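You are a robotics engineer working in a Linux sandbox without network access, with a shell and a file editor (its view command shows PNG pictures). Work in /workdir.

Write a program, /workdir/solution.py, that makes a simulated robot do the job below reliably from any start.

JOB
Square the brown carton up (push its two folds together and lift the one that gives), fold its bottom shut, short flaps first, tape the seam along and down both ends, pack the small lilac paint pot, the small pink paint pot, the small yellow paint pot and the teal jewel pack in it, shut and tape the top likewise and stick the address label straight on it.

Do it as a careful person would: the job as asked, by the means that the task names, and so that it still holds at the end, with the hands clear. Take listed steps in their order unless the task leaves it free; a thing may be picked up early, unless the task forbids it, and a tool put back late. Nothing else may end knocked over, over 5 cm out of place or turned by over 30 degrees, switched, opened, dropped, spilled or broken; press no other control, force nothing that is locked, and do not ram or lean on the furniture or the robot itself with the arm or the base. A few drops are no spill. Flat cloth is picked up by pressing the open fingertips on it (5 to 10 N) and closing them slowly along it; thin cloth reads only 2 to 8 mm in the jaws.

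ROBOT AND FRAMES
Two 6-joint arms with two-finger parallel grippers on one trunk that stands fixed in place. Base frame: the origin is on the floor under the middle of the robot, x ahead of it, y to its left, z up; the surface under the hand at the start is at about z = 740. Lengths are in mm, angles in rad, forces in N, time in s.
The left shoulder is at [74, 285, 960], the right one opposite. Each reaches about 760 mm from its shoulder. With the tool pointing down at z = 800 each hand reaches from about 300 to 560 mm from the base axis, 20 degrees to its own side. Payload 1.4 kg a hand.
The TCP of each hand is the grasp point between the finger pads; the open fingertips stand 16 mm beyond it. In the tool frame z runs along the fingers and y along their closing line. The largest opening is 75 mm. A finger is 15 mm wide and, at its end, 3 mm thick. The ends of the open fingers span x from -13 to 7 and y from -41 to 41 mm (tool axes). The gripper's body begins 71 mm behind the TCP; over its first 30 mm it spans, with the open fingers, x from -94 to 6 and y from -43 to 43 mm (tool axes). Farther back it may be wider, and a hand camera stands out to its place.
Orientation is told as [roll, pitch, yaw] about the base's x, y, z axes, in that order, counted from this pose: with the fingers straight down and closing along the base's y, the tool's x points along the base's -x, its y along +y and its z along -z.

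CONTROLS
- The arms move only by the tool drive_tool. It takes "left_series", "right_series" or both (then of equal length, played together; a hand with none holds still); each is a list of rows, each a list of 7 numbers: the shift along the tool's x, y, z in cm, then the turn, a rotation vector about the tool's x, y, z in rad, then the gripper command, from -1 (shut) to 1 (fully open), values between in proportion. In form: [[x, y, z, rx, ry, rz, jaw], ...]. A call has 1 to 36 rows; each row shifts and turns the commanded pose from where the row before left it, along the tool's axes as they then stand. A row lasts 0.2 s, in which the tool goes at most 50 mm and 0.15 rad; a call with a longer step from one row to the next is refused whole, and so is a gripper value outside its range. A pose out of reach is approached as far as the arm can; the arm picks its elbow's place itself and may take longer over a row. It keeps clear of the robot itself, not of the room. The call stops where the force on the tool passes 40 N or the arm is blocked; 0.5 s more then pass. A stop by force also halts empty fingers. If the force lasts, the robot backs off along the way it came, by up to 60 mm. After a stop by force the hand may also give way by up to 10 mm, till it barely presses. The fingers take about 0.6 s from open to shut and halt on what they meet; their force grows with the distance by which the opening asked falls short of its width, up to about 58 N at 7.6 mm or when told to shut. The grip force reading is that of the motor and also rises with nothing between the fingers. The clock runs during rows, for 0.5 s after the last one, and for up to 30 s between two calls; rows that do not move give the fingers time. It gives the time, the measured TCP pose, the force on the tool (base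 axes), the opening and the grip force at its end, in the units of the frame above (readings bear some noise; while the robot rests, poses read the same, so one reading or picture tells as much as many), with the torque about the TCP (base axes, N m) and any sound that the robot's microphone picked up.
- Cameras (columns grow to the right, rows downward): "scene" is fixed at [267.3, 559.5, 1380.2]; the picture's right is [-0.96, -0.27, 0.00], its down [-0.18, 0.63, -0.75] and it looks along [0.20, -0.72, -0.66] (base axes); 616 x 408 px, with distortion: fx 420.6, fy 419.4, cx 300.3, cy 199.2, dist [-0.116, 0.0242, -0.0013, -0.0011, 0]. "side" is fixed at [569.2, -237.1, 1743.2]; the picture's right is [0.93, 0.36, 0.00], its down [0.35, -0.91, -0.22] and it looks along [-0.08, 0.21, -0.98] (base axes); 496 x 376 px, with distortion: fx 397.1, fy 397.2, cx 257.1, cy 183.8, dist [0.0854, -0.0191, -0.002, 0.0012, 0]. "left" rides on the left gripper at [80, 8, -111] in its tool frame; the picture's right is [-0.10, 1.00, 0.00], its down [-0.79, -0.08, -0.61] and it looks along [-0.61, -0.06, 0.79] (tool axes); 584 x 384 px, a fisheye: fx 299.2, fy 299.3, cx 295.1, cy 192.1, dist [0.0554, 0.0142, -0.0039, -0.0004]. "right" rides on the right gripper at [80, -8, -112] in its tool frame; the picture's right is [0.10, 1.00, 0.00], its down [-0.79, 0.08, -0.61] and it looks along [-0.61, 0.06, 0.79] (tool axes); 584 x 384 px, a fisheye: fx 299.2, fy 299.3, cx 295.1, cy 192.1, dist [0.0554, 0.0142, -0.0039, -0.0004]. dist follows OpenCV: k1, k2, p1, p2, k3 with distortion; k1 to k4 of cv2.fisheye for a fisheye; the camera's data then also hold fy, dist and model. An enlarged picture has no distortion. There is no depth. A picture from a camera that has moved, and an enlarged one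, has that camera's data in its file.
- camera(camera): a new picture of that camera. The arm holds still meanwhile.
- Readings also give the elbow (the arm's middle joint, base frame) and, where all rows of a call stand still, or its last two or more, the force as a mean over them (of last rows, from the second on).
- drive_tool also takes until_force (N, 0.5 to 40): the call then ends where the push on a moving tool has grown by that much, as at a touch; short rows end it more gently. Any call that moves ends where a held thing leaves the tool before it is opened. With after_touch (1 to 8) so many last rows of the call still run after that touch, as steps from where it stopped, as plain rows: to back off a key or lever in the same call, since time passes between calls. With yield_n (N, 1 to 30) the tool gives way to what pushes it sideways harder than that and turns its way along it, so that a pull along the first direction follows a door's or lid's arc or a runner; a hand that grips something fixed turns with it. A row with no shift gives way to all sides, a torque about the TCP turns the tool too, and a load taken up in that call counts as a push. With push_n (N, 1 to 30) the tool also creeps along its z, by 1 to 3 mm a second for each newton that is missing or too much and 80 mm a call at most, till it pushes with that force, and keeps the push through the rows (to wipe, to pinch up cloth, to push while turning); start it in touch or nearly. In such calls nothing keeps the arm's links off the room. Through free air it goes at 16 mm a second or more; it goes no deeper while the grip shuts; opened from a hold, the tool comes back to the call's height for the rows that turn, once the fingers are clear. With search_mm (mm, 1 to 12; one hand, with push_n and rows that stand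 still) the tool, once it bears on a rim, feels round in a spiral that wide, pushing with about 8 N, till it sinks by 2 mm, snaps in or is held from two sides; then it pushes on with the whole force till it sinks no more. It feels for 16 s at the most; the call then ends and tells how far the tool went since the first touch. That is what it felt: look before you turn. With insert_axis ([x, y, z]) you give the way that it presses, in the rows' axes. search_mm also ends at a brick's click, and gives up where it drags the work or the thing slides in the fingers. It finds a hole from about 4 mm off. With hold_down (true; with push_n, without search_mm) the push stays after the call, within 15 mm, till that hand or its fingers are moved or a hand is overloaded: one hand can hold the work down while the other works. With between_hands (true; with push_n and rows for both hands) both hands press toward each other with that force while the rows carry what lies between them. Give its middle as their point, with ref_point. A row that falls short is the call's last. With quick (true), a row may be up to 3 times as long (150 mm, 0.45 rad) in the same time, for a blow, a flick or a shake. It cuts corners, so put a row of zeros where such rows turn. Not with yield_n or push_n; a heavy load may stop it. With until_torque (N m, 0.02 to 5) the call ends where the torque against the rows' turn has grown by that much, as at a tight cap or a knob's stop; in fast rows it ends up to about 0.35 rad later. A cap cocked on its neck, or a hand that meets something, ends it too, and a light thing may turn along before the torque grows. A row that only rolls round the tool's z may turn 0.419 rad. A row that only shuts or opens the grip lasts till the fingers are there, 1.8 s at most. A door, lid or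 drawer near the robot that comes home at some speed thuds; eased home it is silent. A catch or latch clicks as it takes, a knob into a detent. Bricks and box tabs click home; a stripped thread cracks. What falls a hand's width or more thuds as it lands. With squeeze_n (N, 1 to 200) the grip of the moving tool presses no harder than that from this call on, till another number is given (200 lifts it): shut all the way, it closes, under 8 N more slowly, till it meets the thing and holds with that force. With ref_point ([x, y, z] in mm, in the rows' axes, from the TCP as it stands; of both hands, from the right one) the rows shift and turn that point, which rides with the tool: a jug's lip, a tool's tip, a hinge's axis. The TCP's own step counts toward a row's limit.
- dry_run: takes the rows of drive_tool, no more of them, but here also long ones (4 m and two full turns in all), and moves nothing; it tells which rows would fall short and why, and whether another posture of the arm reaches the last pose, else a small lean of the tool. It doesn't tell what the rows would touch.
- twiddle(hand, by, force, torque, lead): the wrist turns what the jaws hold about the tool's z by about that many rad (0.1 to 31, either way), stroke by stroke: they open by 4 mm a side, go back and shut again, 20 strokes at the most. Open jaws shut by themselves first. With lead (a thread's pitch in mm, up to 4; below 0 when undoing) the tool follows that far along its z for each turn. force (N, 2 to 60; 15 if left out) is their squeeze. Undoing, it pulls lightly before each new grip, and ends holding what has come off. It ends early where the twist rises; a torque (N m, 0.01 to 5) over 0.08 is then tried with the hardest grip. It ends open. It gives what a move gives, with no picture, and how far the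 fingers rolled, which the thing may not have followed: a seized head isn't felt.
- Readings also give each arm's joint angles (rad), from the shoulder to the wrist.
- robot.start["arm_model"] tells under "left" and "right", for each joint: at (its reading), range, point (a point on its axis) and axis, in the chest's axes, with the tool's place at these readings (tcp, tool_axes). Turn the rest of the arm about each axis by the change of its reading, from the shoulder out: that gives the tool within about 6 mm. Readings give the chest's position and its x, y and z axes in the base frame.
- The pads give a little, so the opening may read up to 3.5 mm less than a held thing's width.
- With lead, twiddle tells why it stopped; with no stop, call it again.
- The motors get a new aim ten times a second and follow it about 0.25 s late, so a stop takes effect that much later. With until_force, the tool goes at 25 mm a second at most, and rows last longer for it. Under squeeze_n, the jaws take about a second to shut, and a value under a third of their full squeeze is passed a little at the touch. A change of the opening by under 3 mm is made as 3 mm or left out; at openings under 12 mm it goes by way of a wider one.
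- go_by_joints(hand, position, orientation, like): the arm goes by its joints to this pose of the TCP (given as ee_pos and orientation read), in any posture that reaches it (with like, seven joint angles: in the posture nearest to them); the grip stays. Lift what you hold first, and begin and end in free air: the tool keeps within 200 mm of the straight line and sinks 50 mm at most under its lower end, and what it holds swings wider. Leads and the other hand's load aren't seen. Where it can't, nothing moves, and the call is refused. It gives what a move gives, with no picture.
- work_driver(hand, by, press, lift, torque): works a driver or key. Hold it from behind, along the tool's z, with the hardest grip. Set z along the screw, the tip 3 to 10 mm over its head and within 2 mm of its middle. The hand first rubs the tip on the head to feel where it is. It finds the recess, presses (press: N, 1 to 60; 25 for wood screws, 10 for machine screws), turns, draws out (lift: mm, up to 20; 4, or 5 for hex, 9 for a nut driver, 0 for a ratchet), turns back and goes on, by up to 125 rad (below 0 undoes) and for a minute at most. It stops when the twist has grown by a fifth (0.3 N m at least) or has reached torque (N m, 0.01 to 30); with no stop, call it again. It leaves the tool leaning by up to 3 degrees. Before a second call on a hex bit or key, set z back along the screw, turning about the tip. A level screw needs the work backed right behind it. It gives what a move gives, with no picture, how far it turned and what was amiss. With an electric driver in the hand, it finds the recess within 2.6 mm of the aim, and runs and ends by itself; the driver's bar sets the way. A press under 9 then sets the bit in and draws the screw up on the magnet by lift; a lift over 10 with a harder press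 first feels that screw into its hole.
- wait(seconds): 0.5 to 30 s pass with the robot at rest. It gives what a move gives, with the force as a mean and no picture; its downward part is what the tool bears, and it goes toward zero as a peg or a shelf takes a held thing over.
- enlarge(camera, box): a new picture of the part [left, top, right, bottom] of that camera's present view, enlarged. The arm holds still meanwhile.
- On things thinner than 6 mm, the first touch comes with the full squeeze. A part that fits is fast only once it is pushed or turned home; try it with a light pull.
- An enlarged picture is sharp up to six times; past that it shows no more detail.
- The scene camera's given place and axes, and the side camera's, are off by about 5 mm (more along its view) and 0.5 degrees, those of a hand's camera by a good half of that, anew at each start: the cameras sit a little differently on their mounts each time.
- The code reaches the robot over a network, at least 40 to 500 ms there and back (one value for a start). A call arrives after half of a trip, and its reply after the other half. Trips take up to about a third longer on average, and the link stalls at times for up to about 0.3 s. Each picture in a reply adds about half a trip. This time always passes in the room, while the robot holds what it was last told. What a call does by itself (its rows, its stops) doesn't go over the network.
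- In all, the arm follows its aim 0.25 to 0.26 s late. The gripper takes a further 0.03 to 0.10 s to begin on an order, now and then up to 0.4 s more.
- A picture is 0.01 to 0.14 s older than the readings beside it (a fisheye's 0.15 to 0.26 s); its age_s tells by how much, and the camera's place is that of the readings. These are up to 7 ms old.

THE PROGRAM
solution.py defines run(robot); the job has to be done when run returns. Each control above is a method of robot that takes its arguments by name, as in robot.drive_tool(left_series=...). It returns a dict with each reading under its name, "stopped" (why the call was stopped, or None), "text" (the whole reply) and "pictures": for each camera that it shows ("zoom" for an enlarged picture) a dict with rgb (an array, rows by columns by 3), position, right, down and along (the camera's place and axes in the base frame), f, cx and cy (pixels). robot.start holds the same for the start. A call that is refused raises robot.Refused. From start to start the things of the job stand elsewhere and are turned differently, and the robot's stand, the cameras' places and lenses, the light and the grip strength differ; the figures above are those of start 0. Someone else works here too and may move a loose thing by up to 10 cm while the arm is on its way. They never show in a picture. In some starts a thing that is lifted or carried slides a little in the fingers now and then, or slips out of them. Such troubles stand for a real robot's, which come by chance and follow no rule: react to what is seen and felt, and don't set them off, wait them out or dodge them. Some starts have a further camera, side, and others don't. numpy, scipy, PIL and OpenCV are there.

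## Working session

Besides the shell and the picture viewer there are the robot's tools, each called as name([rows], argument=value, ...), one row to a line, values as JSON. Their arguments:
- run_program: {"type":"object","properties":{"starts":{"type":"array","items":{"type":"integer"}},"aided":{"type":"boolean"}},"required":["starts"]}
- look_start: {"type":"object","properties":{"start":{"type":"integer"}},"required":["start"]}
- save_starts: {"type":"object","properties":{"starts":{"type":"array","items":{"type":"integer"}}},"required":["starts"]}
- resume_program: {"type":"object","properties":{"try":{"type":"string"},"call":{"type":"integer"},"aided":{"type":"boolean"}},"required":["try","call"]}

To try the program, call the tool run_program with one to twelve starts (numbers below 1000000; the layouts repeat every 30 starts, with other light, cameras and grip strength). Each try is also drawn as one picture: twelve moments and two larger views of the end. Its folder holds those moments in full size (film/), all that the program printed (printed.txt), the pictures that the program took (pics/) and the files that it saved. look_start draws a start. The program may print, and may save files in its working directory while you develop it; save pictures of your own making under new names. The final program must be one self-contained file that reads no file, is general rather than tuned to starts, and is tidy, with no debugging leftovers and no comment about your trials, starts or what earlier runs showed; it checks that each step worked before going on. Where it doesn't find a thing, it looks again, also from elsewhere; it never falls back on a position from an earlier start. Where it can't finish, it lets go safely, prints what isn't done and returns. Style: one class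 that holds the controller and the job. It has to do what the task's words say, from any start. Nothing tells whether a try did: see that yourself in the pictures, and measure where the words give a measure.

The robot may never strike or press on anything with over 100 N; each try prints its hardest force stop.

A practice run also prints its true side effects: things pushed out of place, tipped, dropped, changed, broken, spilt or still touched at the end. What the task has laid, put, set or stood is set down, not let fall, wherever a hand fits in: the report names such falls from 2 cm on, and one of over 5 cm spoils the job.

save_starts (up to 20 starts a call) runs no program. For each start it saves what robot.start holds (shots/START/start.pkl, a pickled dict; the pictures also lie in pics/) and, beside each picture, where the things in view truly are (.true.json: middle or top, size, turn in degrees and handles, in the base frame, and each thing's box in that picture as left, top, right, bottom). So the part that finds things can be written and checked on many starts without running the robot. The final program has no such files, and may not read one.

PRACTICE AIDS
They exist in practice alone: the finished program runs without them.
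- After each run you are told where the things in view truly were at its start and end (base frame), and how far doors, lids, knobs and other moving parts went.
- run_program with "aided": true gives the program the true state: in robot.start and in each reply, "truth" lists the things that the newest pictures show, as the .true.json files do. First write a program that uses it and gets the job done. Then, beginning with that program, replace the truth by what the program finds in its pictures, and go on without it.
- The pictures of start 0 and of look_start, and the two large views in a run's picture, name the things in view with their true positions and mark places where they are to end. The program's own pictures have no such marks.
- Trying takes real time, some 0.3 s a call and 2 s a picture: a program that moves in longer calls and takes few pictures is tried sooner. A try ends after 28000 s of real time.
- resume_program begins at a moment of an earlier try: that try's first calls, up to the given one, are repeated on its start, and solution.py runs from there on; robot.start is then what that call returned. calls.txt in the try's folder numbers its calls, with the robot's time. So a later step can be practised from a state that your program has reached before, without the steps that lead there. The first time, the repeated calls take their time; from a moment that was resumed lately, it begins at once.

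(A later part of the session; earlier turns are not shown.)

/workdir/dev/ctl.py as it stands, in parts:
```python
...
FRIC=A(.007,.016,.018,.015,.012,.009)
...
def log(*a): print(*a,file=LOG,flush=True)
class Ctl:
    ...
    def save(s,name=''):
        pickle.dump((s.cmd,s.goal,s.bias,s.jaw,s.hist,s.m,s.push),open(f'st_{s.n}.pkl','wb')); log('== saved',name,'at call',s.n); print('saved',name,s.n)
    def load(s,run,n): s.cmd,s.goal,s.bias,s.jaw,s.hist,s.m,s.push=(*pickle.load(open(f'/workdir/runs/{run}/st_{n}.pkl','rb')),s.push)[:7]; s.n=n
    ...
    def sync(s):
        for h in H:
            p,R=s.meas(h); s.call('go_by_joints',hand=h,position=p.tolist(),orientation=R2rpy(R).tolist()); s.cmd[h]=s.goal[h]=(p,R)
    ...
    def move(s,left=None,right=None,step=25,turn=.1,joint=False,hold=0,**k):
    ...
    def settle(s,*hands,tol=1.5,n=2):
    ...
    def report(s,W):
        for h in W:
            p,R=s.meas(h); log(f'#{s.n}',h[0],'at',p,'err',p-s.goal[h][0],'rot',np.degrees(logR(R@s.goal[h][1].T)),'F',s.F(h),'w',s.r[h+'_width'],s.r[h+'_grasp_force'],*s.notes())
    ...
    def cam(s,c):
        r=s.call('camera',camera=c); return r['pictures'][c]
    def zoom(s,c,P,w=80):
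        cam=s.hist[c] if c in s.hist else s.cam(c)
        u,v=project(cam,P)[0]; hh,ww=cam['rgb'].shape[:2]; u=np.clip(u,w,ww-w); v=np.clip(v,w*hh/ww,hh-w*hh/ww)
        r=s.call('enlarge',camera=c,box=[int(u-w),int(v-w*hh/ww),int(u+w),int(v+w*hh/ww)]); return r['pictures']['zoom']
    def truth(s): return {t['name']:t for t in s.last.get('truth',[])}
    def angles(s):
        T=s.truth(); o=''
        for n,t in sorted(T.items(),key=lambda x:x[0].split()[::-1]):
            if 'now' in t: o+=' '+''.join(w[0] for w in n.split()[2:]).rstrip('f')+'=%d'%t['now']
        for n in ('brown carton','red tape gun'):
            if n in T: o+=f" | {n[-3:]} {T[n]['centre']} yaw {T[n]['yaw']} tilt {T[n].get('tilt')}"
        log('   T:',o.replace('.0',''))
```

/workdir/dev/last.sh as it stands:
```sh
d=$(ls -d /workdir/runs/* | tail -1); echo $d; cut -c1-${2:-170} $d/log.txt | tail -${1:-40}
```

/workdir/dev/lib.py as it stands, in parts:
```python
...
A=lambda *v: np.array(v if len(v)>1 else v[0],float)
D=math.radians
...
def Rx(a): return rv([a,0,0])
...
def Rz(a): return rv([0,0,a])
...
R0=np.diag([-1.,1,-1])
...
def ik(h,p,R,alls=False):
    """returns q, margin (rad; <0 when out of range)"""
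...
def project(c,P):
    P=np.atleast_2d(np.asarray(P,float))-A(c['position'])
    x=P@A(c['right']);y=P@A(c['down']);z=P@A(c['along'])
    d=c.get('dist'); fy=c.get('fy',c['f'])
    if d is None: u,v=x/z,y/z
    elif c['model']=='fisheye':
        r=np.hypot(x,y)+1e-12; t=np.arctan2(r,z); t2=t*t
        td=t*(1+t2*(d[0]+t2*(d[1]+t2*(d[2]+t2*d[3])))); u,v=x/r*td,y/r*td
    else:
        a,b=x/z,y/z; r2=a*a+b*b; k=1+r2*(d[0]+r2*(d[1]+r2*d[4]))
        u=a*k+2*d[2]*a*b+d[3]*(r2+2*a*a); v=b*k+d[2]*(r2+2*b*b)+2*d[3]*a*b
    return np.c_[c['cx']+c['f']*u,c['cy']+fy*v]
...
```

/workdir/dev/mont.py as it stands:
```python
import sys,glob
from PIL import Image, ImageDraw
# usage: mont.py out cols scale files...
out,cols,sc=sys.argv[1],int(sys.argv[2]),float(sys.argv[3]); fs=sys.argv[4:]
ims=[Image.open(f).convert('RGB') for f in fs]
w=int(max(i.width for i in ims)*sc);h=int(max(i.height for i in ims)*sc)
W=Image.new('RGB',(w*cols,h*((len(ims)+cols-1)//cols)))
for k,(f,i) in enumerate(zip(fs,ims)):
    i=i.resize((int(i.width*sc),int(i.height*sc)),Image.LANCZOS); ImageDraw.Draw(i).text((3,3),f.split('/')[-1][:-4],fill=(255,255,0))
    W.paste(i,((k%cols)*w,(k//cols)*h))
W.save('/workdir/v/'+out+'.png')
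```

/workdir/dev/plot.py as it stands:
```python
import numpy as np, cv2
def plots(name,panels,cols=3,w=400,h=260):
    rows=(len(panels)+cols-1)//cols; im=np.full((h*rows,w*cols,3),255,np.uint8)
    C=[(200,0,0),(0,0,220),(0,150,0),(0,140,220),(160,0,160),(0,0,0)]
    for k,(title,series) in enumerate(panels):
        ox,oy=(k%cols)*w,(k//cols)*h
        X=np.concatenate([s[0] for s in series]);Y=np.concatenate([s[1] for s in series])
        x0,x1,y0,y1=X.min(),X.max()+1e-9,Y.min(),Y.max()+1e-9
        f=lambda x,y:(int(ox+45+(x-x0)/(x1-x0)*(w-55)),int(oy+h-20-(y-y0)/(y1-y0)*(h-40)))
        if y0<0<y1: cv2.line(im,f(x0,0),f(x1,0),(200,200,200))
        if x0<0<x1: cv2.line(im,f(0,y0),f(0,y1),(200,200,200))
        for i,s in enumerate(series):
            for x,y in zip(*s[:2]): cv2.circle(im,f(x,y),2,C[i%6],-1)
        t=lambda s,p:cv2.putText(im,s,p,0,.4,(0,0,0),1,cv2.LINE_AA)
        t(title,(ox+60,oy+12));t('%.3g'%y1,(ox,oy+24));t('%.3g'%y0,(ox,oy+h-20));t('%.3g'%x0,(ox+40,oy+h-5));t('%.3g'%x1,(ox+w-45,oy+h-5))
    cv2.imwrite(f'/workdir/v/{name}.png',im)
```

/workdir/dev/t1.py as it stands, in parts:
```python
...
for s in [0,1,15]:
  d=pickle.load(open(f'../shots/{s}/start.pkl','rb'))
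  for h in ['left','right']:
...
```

```bash
cd /workdir; sh dev/last.sh; python3 dev/mont.py a 3 1 $(ls $(ls -d runs/* | tail -1)/pics/*.png | tail -3)
```

```text
/workdir/runs/012_start0
#25 l at [464.8 233.1 769.9] err [ 8.1 -0.8 17.9] rot [-0.5 -1.7  0.1] F [-3.   0.1 14.7] w 49.9 0.0
#25 r at [ 441.2 -176.6  753.9] err [-1.2 -0.8  2.9] rot [-0.1  0.1 -0.1] F [-0.6  0.3  4.9] w 0.0 44.3
#26 l at [469.8 219.4 764.5] err [13.6  0.5 11.5] rot [-0.1 -3.4 -0.1] F [0.7 1.4 5.8] w 50.3 0.1
#26 r at [ 440.6 -171.9  754.6] err [ -2.3 -10.1   2.6] rot [-1.4  0.7  0. ] F [-5.6 -3.1  1.9] w 0.0 44.2
#27 l at [468.  214.6 763. ] err [11.8 -4.3 10. ] rot [-0.3 -3.2 -0.5] F [-0.1  5.9  9.1] w 50.2 0.0
#27 r at [ 441.2 -159.8  754.7] err [-1.7  2.   2.7] rot [-0.4  0.4  0.1] F [-5.4 -6.6  1.9] w 0.0 44.2
== saved  at call 29
#30 r at [ 441.8 -159.8  759.8] err [ -1.1   2.  -10.2] rot [-0.3  0.2  0.1] F [-0.3 -5.3 -2.7] w 0.0 44.7
   T:  bb=0 lb=0 rb=0 ft=0 lt=0 bw=178 lw=2 rw=2 | ton [452, 98, 743] yaw -92 tilt 1 | gun [475, 321, 769] yaw 8 tilt 0
#31 r at [ 442.  -159.3  763. ] err [-0.9  2.5 -7. ] rot [-0.3  0.3  0.1] F [-1.5 -6.8 -2.3] w 0.0 44.5
   T:  bb=0 lb=0 rb=0 ft=0 lt=0 bw=178 lw=2 rw=2 | ton [452, 98, 744] yaw -92 tilt 1 | gun [475, 321, 769] yaw 8 tilt 0
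#32 r at [ 443.2 -157.7  765.5] err [ 0.3  4.1 -4.5] rot [-0.1  0.2  0.1] F [ -0.1 -10.3  -3.6] w 0.0 44.5
   T:  bb=0 lb=0 rb=0 ft=0 lt=0 bw=178 lw=2 rw=2 | ton [452, 99, 744] yaw -92 tilt 1 | gun [475, 321, 769] yaw 8 tilt 0
#33 r at [ 444.1 -156.8  767.3] err [ 1.2  5.  -2.7] rot [ 0.1 -0.1  0.2] F [  0.9 -12.7  -2.3] w 0.0 44.2
   T:  bb=0 lb=0 rb=0 ft=0 lt=0 bw=178 lw=2 rw=2 | ton [452, 99, 745] yaw -91 tilt 2 | gun [475, 321, 769] yaw 8 tilt 0
#34 r at [ 444.4 -155.6  767.7] err [ 1.5  6.2 -2.3] rot [ 0.2 -0.2  0.2] F [  0.7 -14.5  -3. ] w 0.0 44.4
   T:  bb=0 lb=0 rb=0 ft=0 lt=0 bw=178 lw=2 rw=2 | ton [452, 99, 745] yaw -91 tilt 2 | gun [475, 321, 769] yaw 8 tilt 0
#35 r at [ 444.8 -154.8  768.2] err [ 1.9  7.  -1.8] rot [ 0.4 -0.3  0.2] F [  0.4 -18.2  -1.8] w 0.0 43.8
   T:  bb=0 lb=0 rb=0 ft=0 lt=0 bw=178 lw=2 rw=2 | ton [452, 99, 745] yaw -91 tilt 2 | gun [475, 321, 769] yaw 8 tilt 0
#36 r at [ 445.1 -153.7  769. ] err [ 2.2  8.1 -1. ] rot [ 0.6 -0.4  0.2] F [  0.6 -20.1  -2.1] w 0.0 43.8
   T:  bb=0 lb=0 rb=0 ft=0 lt=0 bw=178 lw=2 rw=2 | ton [452, 99, 745] yaw -91 tilt 2 | gun [475, 321, 769] yaw 8 tilt 0
#37 r at [ 446.7 -152.6  772. ] err [3.8 9.2 2. ] rot [ 0.9 -0.9  0.2] F [  1.5 -23.6  -3. ] w 0.0 44.1
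   T:  bb=0 lb=0 rb=0 ft=0 lt=0 bw=178 lw=2 rw=2 | ton [452, 99, 746] yaw -91 tilt 2 | gun [475, 321, 769] yaw 8 tilt 0
#38 r at [ 447.8 -151.2  772.8] err [ 4.9 10.6  2.8] rot [ 1.1 -1.1  0.2] F [  0.3 -25.6  -1.8] w 0.0 43.7
   T:  bb=0 lb=0 rb=0 ft=0 lt=0 bw=178 lw=2 rw=2 | ton [452, 100, 746] yaw -91 tilt 2 | gun [475, 321, 769] yaw 8 tilt 0
#39 r at [ 448.1 -150.1  773.5] err [ 5.2 11.7  3.5] rot [ 1.2 -1.2  0.2] F [  0.3 -29.7  -1.9] w 0.0 44.2
   T:  bb=0 lb=0 rb=0 ft=0 lt=0 bw=178 lw=2 rw=2 | ton [452, 100, 746] yaw -91 tilt 2 | gun [475, 321, 769] yaw 8 tilt 0
== saved  at call 42
```

View /workdir/v/a.png

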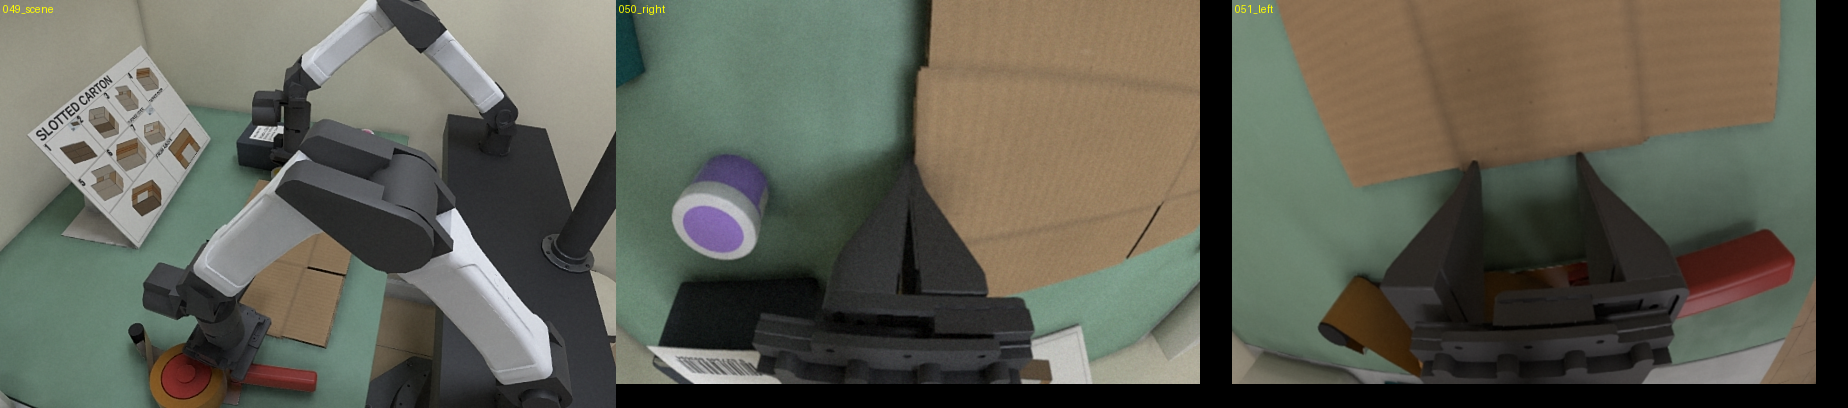

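```bash
cd /workdir; cat > solution.py <<'E'
import sys; sys.path.insert(0,'/workdir/dev')
from ctl import *
def run(robot):
    s=Ctl(robot); T=s.truth(); c=T['brown carton']; Y=Rz(D(c['yaw']+90)); o=A(c['centre']); o[2]=740
    s.sync(); s.verbose=False
    P=lambda x,y,z: o+Y@A(x,y,z)
    RL=Y@Rx(D(-38))@R0; RR=Y@Rx(D(8))@R0
    s.move(left=(P(-20,135,120),RL,0),right=(P(0,-280,120),RR,0),joint=True)
    s.move(left=(P(0,135,40),RL),right=(P(0,-275,40),RR)); s.settle(*H)
    s.move(left=(P(0,135,8),RL),right=(P(0,-275,11),RR),step=5); s.report(H)
    s.zoom('left',P(-50,110,4),40); s.zoom('right',P(-50,-260,4),40)
    s.move(left=(P(0,118,8),RL),right=(P(0,-261,12),RR),step=5); s.report(H)
    s.move(left=(None,None,None,Y@A(0,-6,-2)),right=(None,None,0,Y@A(0,6,-1))); s.report(H)
    s.zoom('left',P(0,110,4),40); s.zoom('right',P(0,-260,4),40); s.save()
    s.move(right=(P(0,-261,30),None),step=5); s.report(['right']);s.angles()
    for f in range(8,33,3):
        s.move(left=(None,None,None,Y@A(0,-f,-2-f*.07)),right=(None,None,0,Y@A(0,f,f*.07))); s.report(['right']); s.angles()
        t=s.truth()
        if max(t.get('brown carton left wall',{}).get('now',0),180-t.get('brown carton back wall',{}).get('now',180))>10: break
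    s.cam('scene'); s.save()
E
```

```text
(no output)
```

run_program(starts=[22], aided=true)

```text
start 22: the program ran to its end; ended at 26 s after 28 calls; force stops 0; side effects: class carton left top is still touched; class carton front top is still touched; picture: runs/013_start22/film.png
truly, at the start (base frame, mm): brown carton middle [406.0, -51.0, 742.0], turned -81.0 degrees; small lilac paint pot middle [291.0, -332.0, 759.0], turned 138.0 degrees; brown carton inside top [362.0, -59.0, 818.0], turned -81.0 degrees; small pink paint pot middle [391.0, -459.0, 759.0], turned -128.0 degrees; small yellow paint pot middle [410.0, -371.0, 759.0], turned 48.0 degrees; teal jewel pack middle [271.0, -424.0, 753.0], turned -109.0 degrees; address label middle [574.0, -350.0, 815.0], turned -90.0 degrees; brown carton left bottom flap middle [316.0, -30.0, 748.0], turned to 0.0 degrees (shut 90.0, open 0.0); brown carton front bottom flap middle [318.0, -66.0, 742.0], turned to 0.0 degrees (shut 90.0, open 0.0); brown carton left wall middle [400.0, -17.0, 748.0], turned to 2.0 degrees (shut 90.0, open 0.0); brown carton back bottom flap middle [342.0, -214.0, 751.0], turned to 0.0 degrees (shut 90.0, open 0.0); brown carton left top flap middle [484.0, -3.0, 748.0], turned to 0.0 degrees (shut 90.0, open 0.0); brown carton front top flap middle [493.0, -37.0, 742.0], turned to 0.0 degrees (shut 90.0, open 0.0); brown carton back wall middle [430.0, -199.0, 751.0], turned to 178.0 degrees (shut 90.0, open 0.0); brown carton back top flap middle [517.0, -185.0, 751.0], turned to 0.0 degrees (shut 90.0, open 0.0); red tape gun middle [387.0, 277.0, 769.0], turned 8.0 degrees
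truly, at the end (base frame, mm): brown carton middle [353.0, -136.0, 755.0], turned -65.0 degrees; small lilac paint pot middle [283.0, -338.0, 759.0], turned 129.0 degrees; brown carton inside top [313.0, -159.0, 830.0], turned -65.0 degrees; small pink paint pot middle [391.0, -459.0, 759.0], turned -128.0 degrees; small yellow paint pot middle [413.0, -414.0, 759.0], turned 42.0 degrees; teal jewel pack middle [271.0, -424.0, 753.0], turned -109.0 degrees; address label middle [591.0, -379.0, 815.0], turned -77.0 degrees; brown carton left top flap middle [415.0, -69.0, 767.0], turned to -3.2 degrees (shut 90.0, open 0.0); brown carton front top flap middle [434.0, -99.0, 756.0], turned to -0.7 degrees (shut 90.0, open 0.0); brown carton left wall middle [338.0, -104.0, 763.0], turned to 2.0 degrees (shut 90.0, open 0.0); brown carton back wall middle [415.0, -272.0, 755.0], turned to 178.0 degrees (shut 90.0, open 0.0); brown carton back top flap middle [496.0, -235.0, 757.0], turned to 0.0 degrees (shut 90.0, open 0.0); brown carton front bottom flap middle [272.0, -173.0, 753.0], turned to 0.0 degrees (shut 90.0, open 0.0); brown carton right wall middle [430.0, -304.0, 746.0], turned to 2.0 degrees (shut 90.0, open 0.0); brown carton left bottom flap middle [261.0, -140.0, 761.0], turned to 0.0 degrees (shut 90.0, open 0.0); brown carton back bottom flap middle [335.0, -309.0, 753.0], turned to -0.0 degrees (shut 90.0, open 0.0)
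truly, parts that move: brown carton left bottom flap turns from 90 (shut) to 0 (open) degrees: 0 at the start, 0 to 0 on the way, 0 at the end; brown carton front bottom flap turns from 90 (shut) to 0 (open) degrees: 0 at the start, 0 to 0 on the way, 0 at the end; brown carton left wall turns from 90 (shut) to 0 (open) degrees: 2 at the start, 2 to 2 on the way, 2 at the end; brown carton back bottom flap turns from 90 (shut) to 0 (open) degrees: 0 at the start, 0 to 0 on the way, -0 at the end; brown carton left top flap turns from 90 (shut) to 0 (open) degrees: 0 at the start, -3.2 to 0 on the way, -3.2 at the end; brown carton front top flap turns from 90 (shut) to 0 (open) degrees: 0 at the start, -0.7 to 0 on the way, -0.7 at the end; brown carton back wall turns from 90 (shut) to 0 (open) degrees: 178 at the start, 178 to 178 on the way, 178 at the end; brown carton back top flap turns from 90 (shut) to 0 (open) degrees: 0 at the start, 0 to 0 on the way, 0 at the end
saved  17
saved  28
```

```bash
cd /workdir; sh dev/last.sh 40 110; d=$(ls -d runs/* | tail -1); python3 dev/mont.py a 5 .65 $(ls $d/pics/*zoom.png) $(ls $d/pics/*scene.png | tail -1)
```

```text
/workdir/runs/013_start22
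#7 l at [382.6  82.6 754.4] err [-2.3  0.3  6.4] rot [-1.3  0.5  0. ] F [-2.1  1.   6.1] w 0.0 38.6
#7 r at [ 448.3 -322.1  770.4] err [-0.7  0.5 19.4] rot [ 0.1  0.1 -0. ] F [-3.4 -0.6 10.9] w 0.0 33.8
#12 l at [387.3  75.7 755.1] err [-0.2 10.2  7.1] rot [-0.   1.4  1.1] F [-5.1  8.5  9.5] w 0.0 38.7
#12 r at [ 449.6 -320.2  769.7] err [  2.8 -11.4  17.7] rot [-1.1 -0.7 -1.1] F [ 1.2 -4.4  8.5] w 0.0 34.5
#13 l at [396.5  55.  756.6] err [  9.  -10.5   8.6] rot [-1.5 -2.5 -0.4] F [-1.6  3.5  2.9] w 0.0 38.5
#13 r at [ 450.1 -314.2  769.6] err [ 3.3 -5.4 17.6] rot [-0.8 -0.7 -2.9] F [-0.8 -6.5  9. ] w 0.0 33.9
== saved  at call 17
#18 r at [ 439.3 -278.5  775.1] err [-7.5 30.3  5.1] rot [ 5.2  2.  -0.7] F [-4.3  1.8 -0.7] w 0.0 34.0
   T:  bb=0 lb=0 rb=0 bt=0 ft=0 lt=0 bw=178 lw=2 rw=2 | ton [393, -62, 742] yaw -78 tilt 0
#19 r at [ 437.  -272.6  777. ] err [-9.8 36.2  7. ] rot [ 6.7  2.5 -0.6] F [-0.8 -0.7 -0.4] w 0.0 33.5
   T:  bb=0 lb=0 rb=0 bt=0 ft=0 lt=0 bw=178 lw=2 rw=2 | ton [390, -64, 742] yaw -77 tilt 0
#20 r at [ 432.3 -258.7  780.7] err [-14.5  50.1  10.7] rot [ 9.5  3.7 -0.1] F [-1.6  0.4 -1.6] w 0.0 34.2
   T:  bb=0 lb=0 rb=0 bt=0 ft=0 lt=0 bw=178 lw=2 rw=2 | ton [374, -76, 742] yaw -73 tilt 0
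#21 r at [ 428.3 -245.2  784.2] err [-18.5  63.6  14.2] rot [12.3  4.8 -0.2] F [-1.2  0.1 -0.6] w 0.0 34.2
   T:  bb=0 lb=0 rb=0 bt=0 ft=0 lt=0 bw=178 lw=2 rw=2 | ton [364, -85, 742] yaw -70 tilt 0
#22 r at [ 424.9 -230.2  788. ] err [-21.9  78.6  18. ] rot [14.9  5.9 -0.4] F [ 1.1 -0.3 -0.5] w 0.0 33.9
   T:  bb=0 fb=0 rb=0 bt=0 ft=0 lt=0 bw=178 lw=2 rw=2 | ton [360, -88, 742] yaw -69 tilt 0
#23 r at [ 420.1 -218.3  792.3] err [-26.7  90.5  22.3] rot [17.4  7.2 -0.4] F [ 0.  -0.9 -0.7] w 0.0 33.9
   T:  bb=0 fb=0 rb=0 bt=0 ft=0 lt=0 bw=178 lw=2 rw=2 | ton [359, -90, 742] yaw -68 tilt 0
#24 r at [ 415.4 -205.5  797.4] err [-31.4 103.3  27.4] rot [20.2  8.6 -0.7] F [ 0.7 -0.9  0.2] w 0.0 34.1
   T:  bb=0 fb=0 rb=0 bt=0 ft=0 lt=0 bw=178 lw=2 rw=2 | ton [357, -92, 742] yaw -68 tilt 0
#25 r at [ 410.7 -193.7  802.9] err [-36.1 115.1  32.9] rot [22.7 10.1 -1.4] F [ 0.7 -0.5  0.5] w 0.0 34.0
   T:  bb=0 fb=0 rb=0 bt=0 ft=0 lt=0 bw=178 lw=2 rw=2 | ton [354, -95, 742] yaw -67 tilt 0
#26 r at [ 406.1 -181.4  808.7] err [-40.7 127.4  38.7] rot [25.1 11.4 -1.8] F [ 2.4 -1.  -0.5] w 0.0 34.6
   T:  bb=0 fb=0 rb=0 bt=0 ft=0 lt=0 bw=178 lw=2 rw=2 | ton [349, -101, 742] yaw -65 tilt 0
#27 r at [ 400.2 -169.   815.3] err [-46.6 139.8  45.3] rot [27.9 13.4 -2.1] F [ 1.1 -0.5 -0.1] w 0.0 34.0
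   T:  bb=0 fb=0 lb=0 bt=0 ft=0 lt=-2 bw=178 lw=2 rw=2 | ton [346, -120, 746] yaw -64 tilt 1
== saved  at call 28
```

View /workdir/v/a.png

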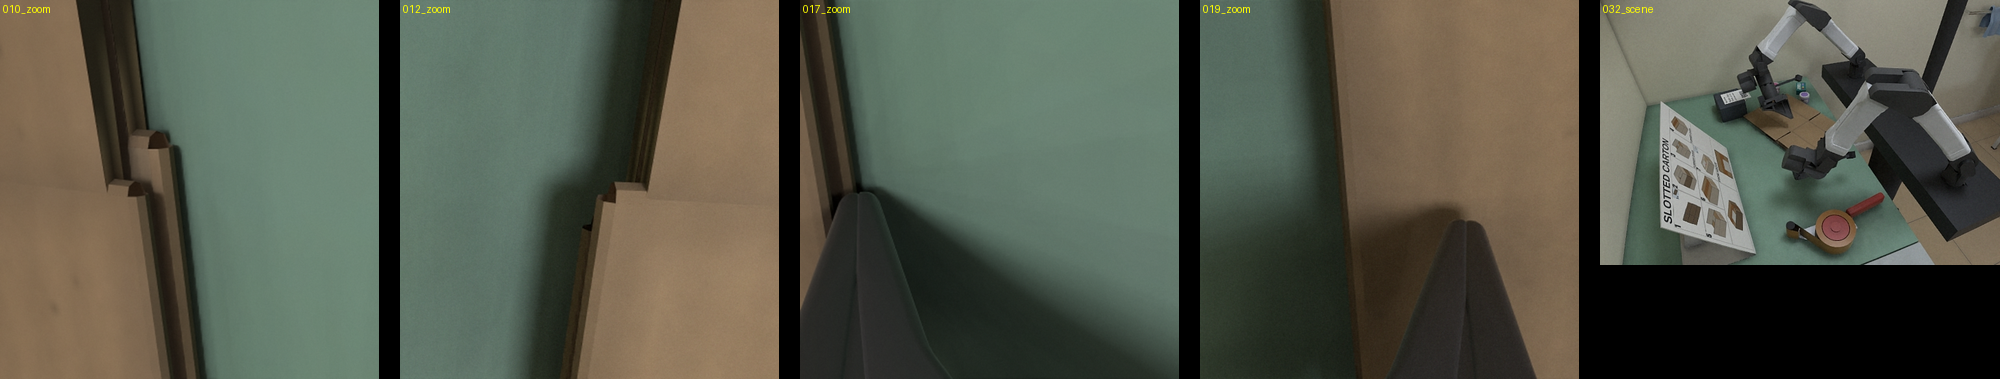

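```bash
cd /workdir/dev; cat > top.py <<'E'
from lib import *
import pickle,glob,sys
def ortho(c,z,x0=100,x1=950,y0=-600,y1=650,mm=3.):
    xs=np.arange(x1,x0,-mm); ys=np.arange(y1,y0,-mm); X,Yy=np.meshgrid(xs,ys,indexing='ij')
    P=np.c_[X.ravel(),Yy.ravel(),np.full(X.size,z)]
    uv=project(c,P).astype(np.float32); V=(P-A(c['position'])); cs=V@A(c['along'])/np.linalg.norm(V,axis=1); uv[cs<(.3 if c.get('model')=='fisheye' else .68)]=-10
    return cv2.remap(c['rgb'],uv[:,0].reshape(X.shape),uv[:,1].reshape(X.shape),cv2.INTER_LINEAR)
if __name__=='__main__':
  ims=[]
  for s in range(30):
    d=pickle.load(open(f'../shots/{s}/start.pkl','rb')); p=d['pictures']
    a=ortho(p['side'],750,mm=3.5); b=ortho(p['scene'],750,mm=3.5); a=np.where(a.sum(2,keepdims=True)>0,a,b).copy()
    for v in range(200,950,200): cv2.line(a,(0,int((950-v)/3.5)),(400,int((950-v)/3.5)),(255,255,0),1)
    for v in (-300,0,300): cv2.line(a,(int((650-v)/3.5),0),(int((650-v)/3.5),400),(255,255,0),1)
    cv2.putText(a,str(s),(3,20),0,.7,(255,0,0),2); ims.append(a)
  cv2.imwrite('../v/a.png',np.vstack([np.hstack(ims[i*5:i*5+5]) for i in range(6)])[:,:,::-1])
E
python3 top.py
```

```text
(no output)
```

View /workdir/v/a.png

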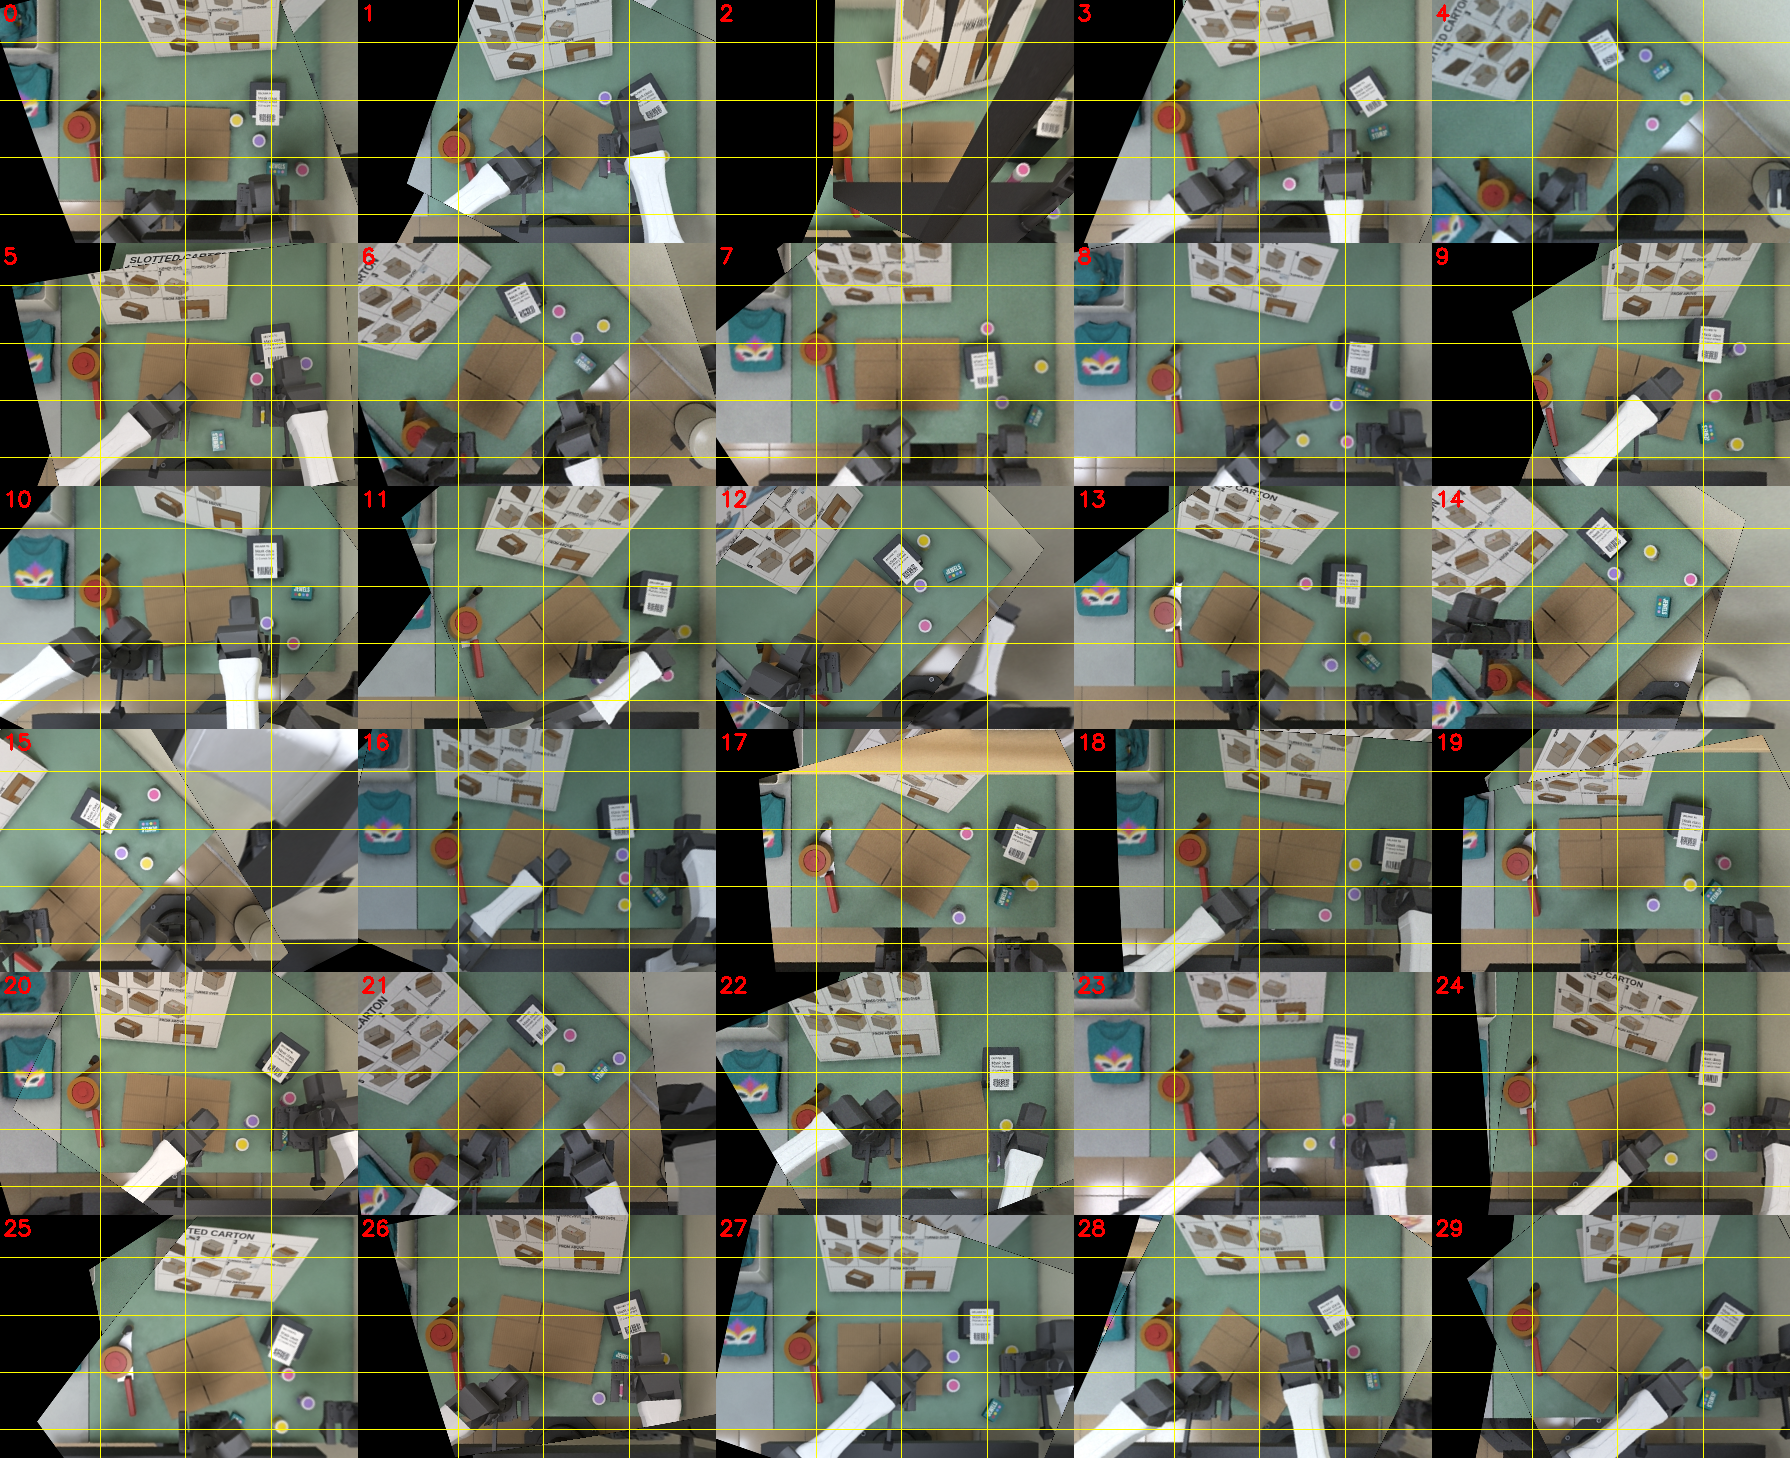

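```bash
cd /workdir
sed -i 's/s.zoom(.left.,P(-50,110,4),40); s.zoom(.right.,P(-50,-260,4),40)/pass/' solution.py
sed -i 's/if max(t.get/if np.linalg.norm(s.meas("right")[0]-s.goal["right"][0])>25 or max(t.get/' solution.py
```

```text
(no output)
```

run_program(starts=[24], aided=true)

```text
start 24: the program ran to its end; ended at 24 s after 24 calls; force stops 0; side effects: class carton is still touched; class carton right is still touched; picture: runs/014_start24/film.png
truly, at the start (base frame, mm): brown carton middle [411.0, 33.0, 742.0], turned -72.0 degrees; small lilac paint pot middle [312.0, -321.0, 759.0], turned 157.0 degrees; brown carton inside top [368.0, 19.0, 818.0], turned -72.0 degrees; small pink paint pot middle [469.0, -315.0, 759.0], turned -79.0 degrees; small yellow paint pot middle [297.0, -185.0, 759.0], turned -104.0 degrees; teal jewel pack middle [377.0, -411.0, 753.0], turned 26.0 degrees; address label middle [601.0, -312.0, 815.0], turned -96.0 degrees; brown carton left bottom flap middle [319.0, 39.0, 748.0], turned to 0.0 degrees (shut 90.0, open 0.0); brown carton front bottom flap middle [326.0, 5.0, 742.0], turned to 0.0 degrees (shut 90.0, open 0.0); brown carton left wall middle [400.0, 66.0, 748.0], turned to 2.0 degrees (shut 90.0, open 0.0); brown carton back bottom flap middle [374.0, -138.0, 751.0], turned to 0.0 degrees (shut 90.0, open 0.0); brown carton right bottom flap middle [388.0, -170.0, 744.0], turned to -0.0 degrees (shut 90.0, open 0.0); brown carton back wall middle [458.0, -110.0, 751.0], turned to 178.0 degrees (shut 90.0, open 0.0); brown carton left top flap middle [480.0, 93.0, 748.0], turned to 0.0 degrees (shut 90.0, open 0.0); brown carton front top flap middle [495.0, 61.0,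 742.0], turned to 0.0 degrees (shut 90.0, open 0.0); label feeder middle [627.0, -314.0, 777.0], turned -96.0 degrees
truly, at the end (base frame, mm): brown carton middle [413.0, 29.0, 745.0], turned -72.0 degrees; small lilac paint pot middle [312.0, -321.0, 759.0], turned 157.0 degrees; brown carton inside top [370.0, 17.0, 822.0], turned -72.0 degrees; small pink paint pot middle [469.0, -315.0, 759.0], turned -79.0 degrees; small yellow paint pot middle [297.0, -185.0, 759.0], turned -104.0 degrees; teal jewel pack middle [377.0, -411.0, 753.0], turned 26.0 degrees; address label middle [601.0, -312.0, 815.0], turned -96.0 degrees; brown carton right wall middle [470.0, -146.0, 758.0], turned to 6.7 degrees (shut 90.0, open 0.0); brown carton left wall middle [402.0, 63.0, 757.0], turned to 6.7 degrees (shut 90.0, open 0.0); brown carton left top flap middle [483.0, 90.0, 757.0], turned to -0.0 degrees (shut 90.0, open 0.0); brown carton back wall middle [459.0, -112.0, 770.0], turned to 173.3 degrees (shut 90.0, open 0.0); brown carton right bottom flap middle [389.0, -172.0, 758.0], turned to -0.0 degrees (shut 90.0, open 0.0); brown carton left bottom flap middle [321.0, 37.0, 757.0], turned to -0.0 degrees (shut 90.0, open 0.0); brown carton front top flap middle [497.0, 57.0, 745.0], turned to 0.0 degrees (shut 90.0, open 0.0); brown carton back top flap middle [543.0, -84.0, 770.0], turned to -0.0 degrees (shut 90.0, open 0.0); brown carton back bottom flap middle [374.0, -139.0, 770.0], turned to -0.0 degrees (shut 90.0, open 0.0)
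truly, parts that move: brown carton left bottom flap turns from 90 (shut) to 0 (open) degrees: 0 at the start, 0 to 0 on the way, -0 at the end; brown carton front bottom flap turns from 90 (shut) to 0 (open) degrees: 0 at the start, 0 to 0 on the way, 0 at the end; brown carton left wall turns from 90 (shut) to 0 (open) degrees: 2 at the start, 2 to 9.9 on the way, 6.7 at the end; brown carton back bottom flap turns from 90 (shut) to 0 (open) degrees: 0 at the start, 0 to 0 on the way, -0 at the end; brown carton right bottom flap turns from 90 (shut) to 0 (open) degrees: -0 at the start, -0 to -0 on the way, -0 at the end; brown carton back wall turns from 90 (shut) to 0 (open) degrees: 178 at the start, 170.1 to 178 on the way, 173.3 at the end; brown carton left top flap turns from 90 (shut) to 0 (open) degrees: 0 at the start, 0 to 0 on the way, -0 at the end; brown carton front top flap turns from 90 (shut) to 0 (open) degrees: 0 at the start, 0 to 0 on the way, 0 at the end
saved  13
saved  24
```

```bash
cd /workdir; sh dev/last.sh 40 110; d=$(ls -d runs/* | tail -1); python3 dev/mont.py a 5 .65 $(ls $d/pics/*zoom.png) $(ls $d/pics/*scene.png | tail -1)
```

```text
/workdir/runs/014_start24
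#7 l at [364.8 160.5 756.9] err [-4.5 -0.9  8.9] rot [-1.4  0.8 -0.1] F [-2.   3.7  9.8] w 0.0 37.2
#7 r at [ 496.7 -226.7  755.5] err [0.7 1.8 4.5] rot [ 0.  -0.4 -0. ] F [-0.4 -1.   3.7] w 0.0 37.0
#8 l at [370.2 154.7 757.4] err [-4.3  9.5  9.4] rot [-0.9  2.2  1.2] F [-6.9 11.3 14.7] w 0.0 37.2
#8 r at [ 497.1 -223.6  755.7] err [ 5.4 -8.4  3.7] rot [-0.3 -0.8  0.1] F [ 7.6 -2.4  1.8] w 0.0 37.3
#9 l at [374.4 149.9 757.6] err [-0.1  4.7  9.6] rot [-1.1  1.3  1. ] F [-8.1 13.  13.2] w 0.0 36.8
#9 r at [ 492.2 -208.5  755.8] err [0.5 6.7 3.8] rot [ 0.9 -0.3  0.2] F [ 5.8 -5.6  3. ] w 0.0 36.7
== saved  at call 13
#14 r at [ 491.4 -208.8  762.6] err [-0.3  6.4 -7.4] rot [0.7 0.4 0.1] F [ 2.  -5.4 -2.5] w 0.0 37.3
   T:  bb=0 lb=0 rb=0 bt=0 ft=0 lt=0 bw=178 lw=2 rw=2 | ton [408, 36, 743] yaw -71 tilt 1
#15 r at [ 490.9 -208.3  765.8] err [-0.8  6.9 -4.2] rot [0.8 0.4 0.1] F [ 3.6 -7.6 -2.5] w 0.0 37.1
   T:  bb=0 lb=0 rb=0 bt=0 ft=0 lt=0 bw=178 lw=2 rw=2 | ton [408, 36, 744] yaw -71 tilt 1
#16 r at [ 492.2 -212.6  767.2] err [ 0.5  2.6 -2.8] rot [ 0.   0.1 -0.3] F [  4.1 -11.9  -2.5] w 0.0 36.7
   T:  bb=0 lb=0 rb=0 bt=0 ft=0 lt=0 bw=178 lw=2 rw=2 | ton [410, 30, 745] yaw -72 tilt 2
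#17 r at [ 494.1 -211.5  770.3] err [2.4 3.7 0.3] rot [ 0.2 -0.2 -0.3] F [  6.1 -13.6  -2.3] w 0.0 37.2
   T:  bb=0 lb=0 rb=0 bt=0 ft=0 lt=0 bw=178 lw=2 rw=2 | ton [412, 30, 746] yaw -72 tilt 2
#18 r at [ 494.2 -210.7  771.1] err [2.5 4.5 1.1] rot [ 0.3 -0.2 -0.2] F [  5.  -15.9  -1.2] w 0.0 36.5
   T:  bb=0 lb=0 rb=0 bt=0 ft=0 lt=0 bw=178 lw=2 rw=2 | ton [412, 30, 746] yaw -72 tilt 2
#19 r at [ 494.  -209.5  771.3] err [2.3 5.7 1.3] rot [ 0.4 -0.3 -0.2] F [  8.9 -18.4  -1.5] w 0.0 36.1
   T:  bb=0 lb=0 rb=0 bt=0 ft=0 lt=0 bw=178 lw=2 rw=2 | ton [413, 30, 746] yaw -72 tilt 2
#20 r at [ 494.4 -208.3  773.8] err [2.7 6.9 3.8] rot [ 0.5 -0.4 -0.1] F [  8.6 -22.2  -1.3] w 0.0 36.5
   T:  bb=0 lb=0 rb=0 bt=0 ft=0 lt=0 bw=178 lw=2 rw=2 | ton [413, 30, 747] yaw -72 tilt 3
#21 r at [ 494.2 -207.3  774.5] err [2.5 7.9 4.5] rot [ 0.8 -0.4 -0.1] F [  9.8 -24.1  -1.6] w 0.0 36.4
   T:  bb=0 lb=0 rb=0 bt=0 ft=0 lt=0 bw=178 lw=2 rw=2 | ton [413, 30, 747] yaw -72 tilt 3
#22 r at [ 493.9 -206.2  776.5] err [2.2 9.  6.5] rot [ 0.9 -0.4 -0. ] F [  9.2 -27.   -0.8] w 0.0 36.0
   T:  bb=0 lb=0 rb=0 bt=0 ft=0 lt=0 bw=178 lw=2 rw=2 | ton [413, 30, 748] yaw -72 tilt 3
#23 r at [ 492.8 -212.9  778.2] err [0. 0. 0.] rot [0. 0. 0.] F [ 0.8 -4.3 -0.2] w 0.0 37.1 stopped in row 2 (
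   T:  bb=0 lb=0 rb=0 bt=0 ft=0 lt=0 bw=170 lw=9 rw=9 | ton [413, 29, 742] yaw -72 tilt 0
== saved  at call 24
```

View /workdir/v/a.png

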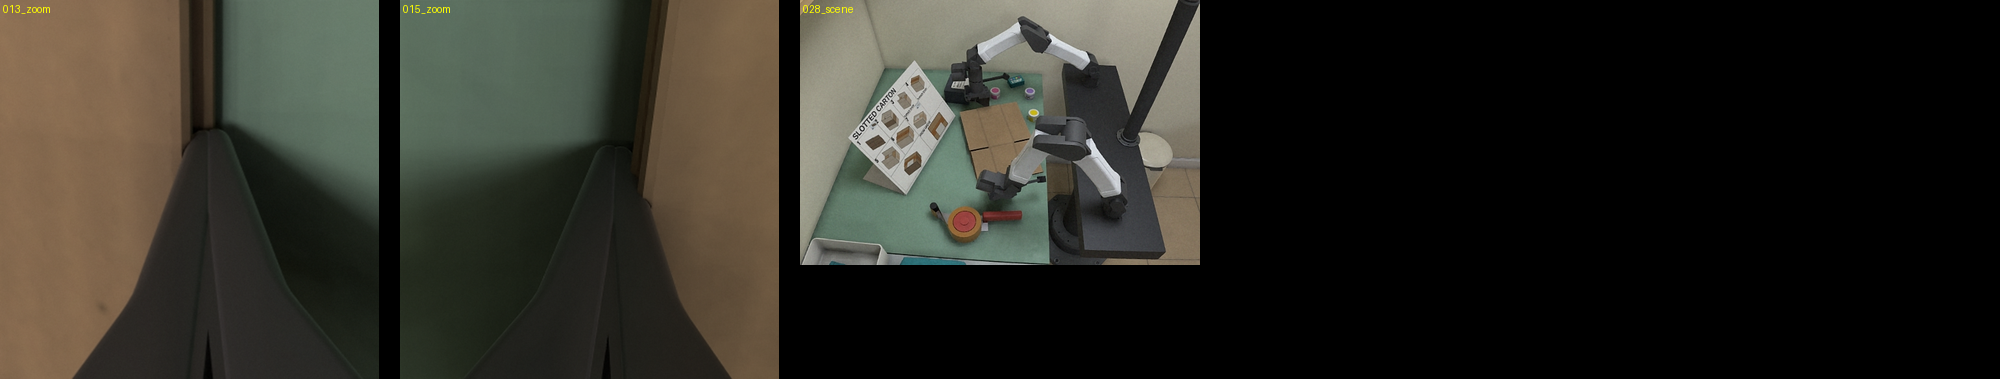

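```bash
cd /workdir; cat > solution.py <<'E'
import sys; sys.path.insert(0,'/workdir/dev')
from ctl import *
def run(robot):
    s=Ctl(robot); s.load('014_start24',13); Y=Rz(D(18)); o=A(409,34,740); s.verbose=False
    P=lambda x,y,z: o+Y@A(x,y,z)
    RR=Y@Rx(D(-6))@R0
    s.move(left=(P(0,116,12),None,0,Y@A(0,0,0)),right=(P(0,-270,14),RR,0,A(0,0,0)))
    s.move(left=(None,None,None,Y@A(0,-5,-1)),right=(P(0,-261,14),None,0,Y@A(0,5,-1))); s.report(H)
    s.move(right=(P(0,-261,30),None),step=5); s.report(['right']);s.angles()
    def ang():
        t=s.truth(); return max(t.get('brown carton left wall',{}).get('now',0),180-t.get('brown carton back wall',{}).get('now',180))
    for f in range(10,31,2):
        s.move(left=(None,None,None,Y@A(0,-f,-2-f*.07)),right=(None,None,0,Y@A(0,f,f*.07))); s.report(['right']); s.angles()
        if ang()>4: break
    s.zoom('right',P(0,-260,20),40); s.cam('scene'); s.save()
    for a,f in [(15,10),(25,5),(35,3),(45,2)]:
        a=D(a); s.move(left=(None,None,None,Y@A(0,-f,-2)),right=(P(0,-110-150*np.cos(a),14+150*np.sin(a)),Y@Rx(a*.6)@R0,0,Y@A(0,f,f*a*.4)),step=8); s.report(['right']); s.angles()
    s.cam('scene'); s.save()
E
```

```text
(no output)
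```

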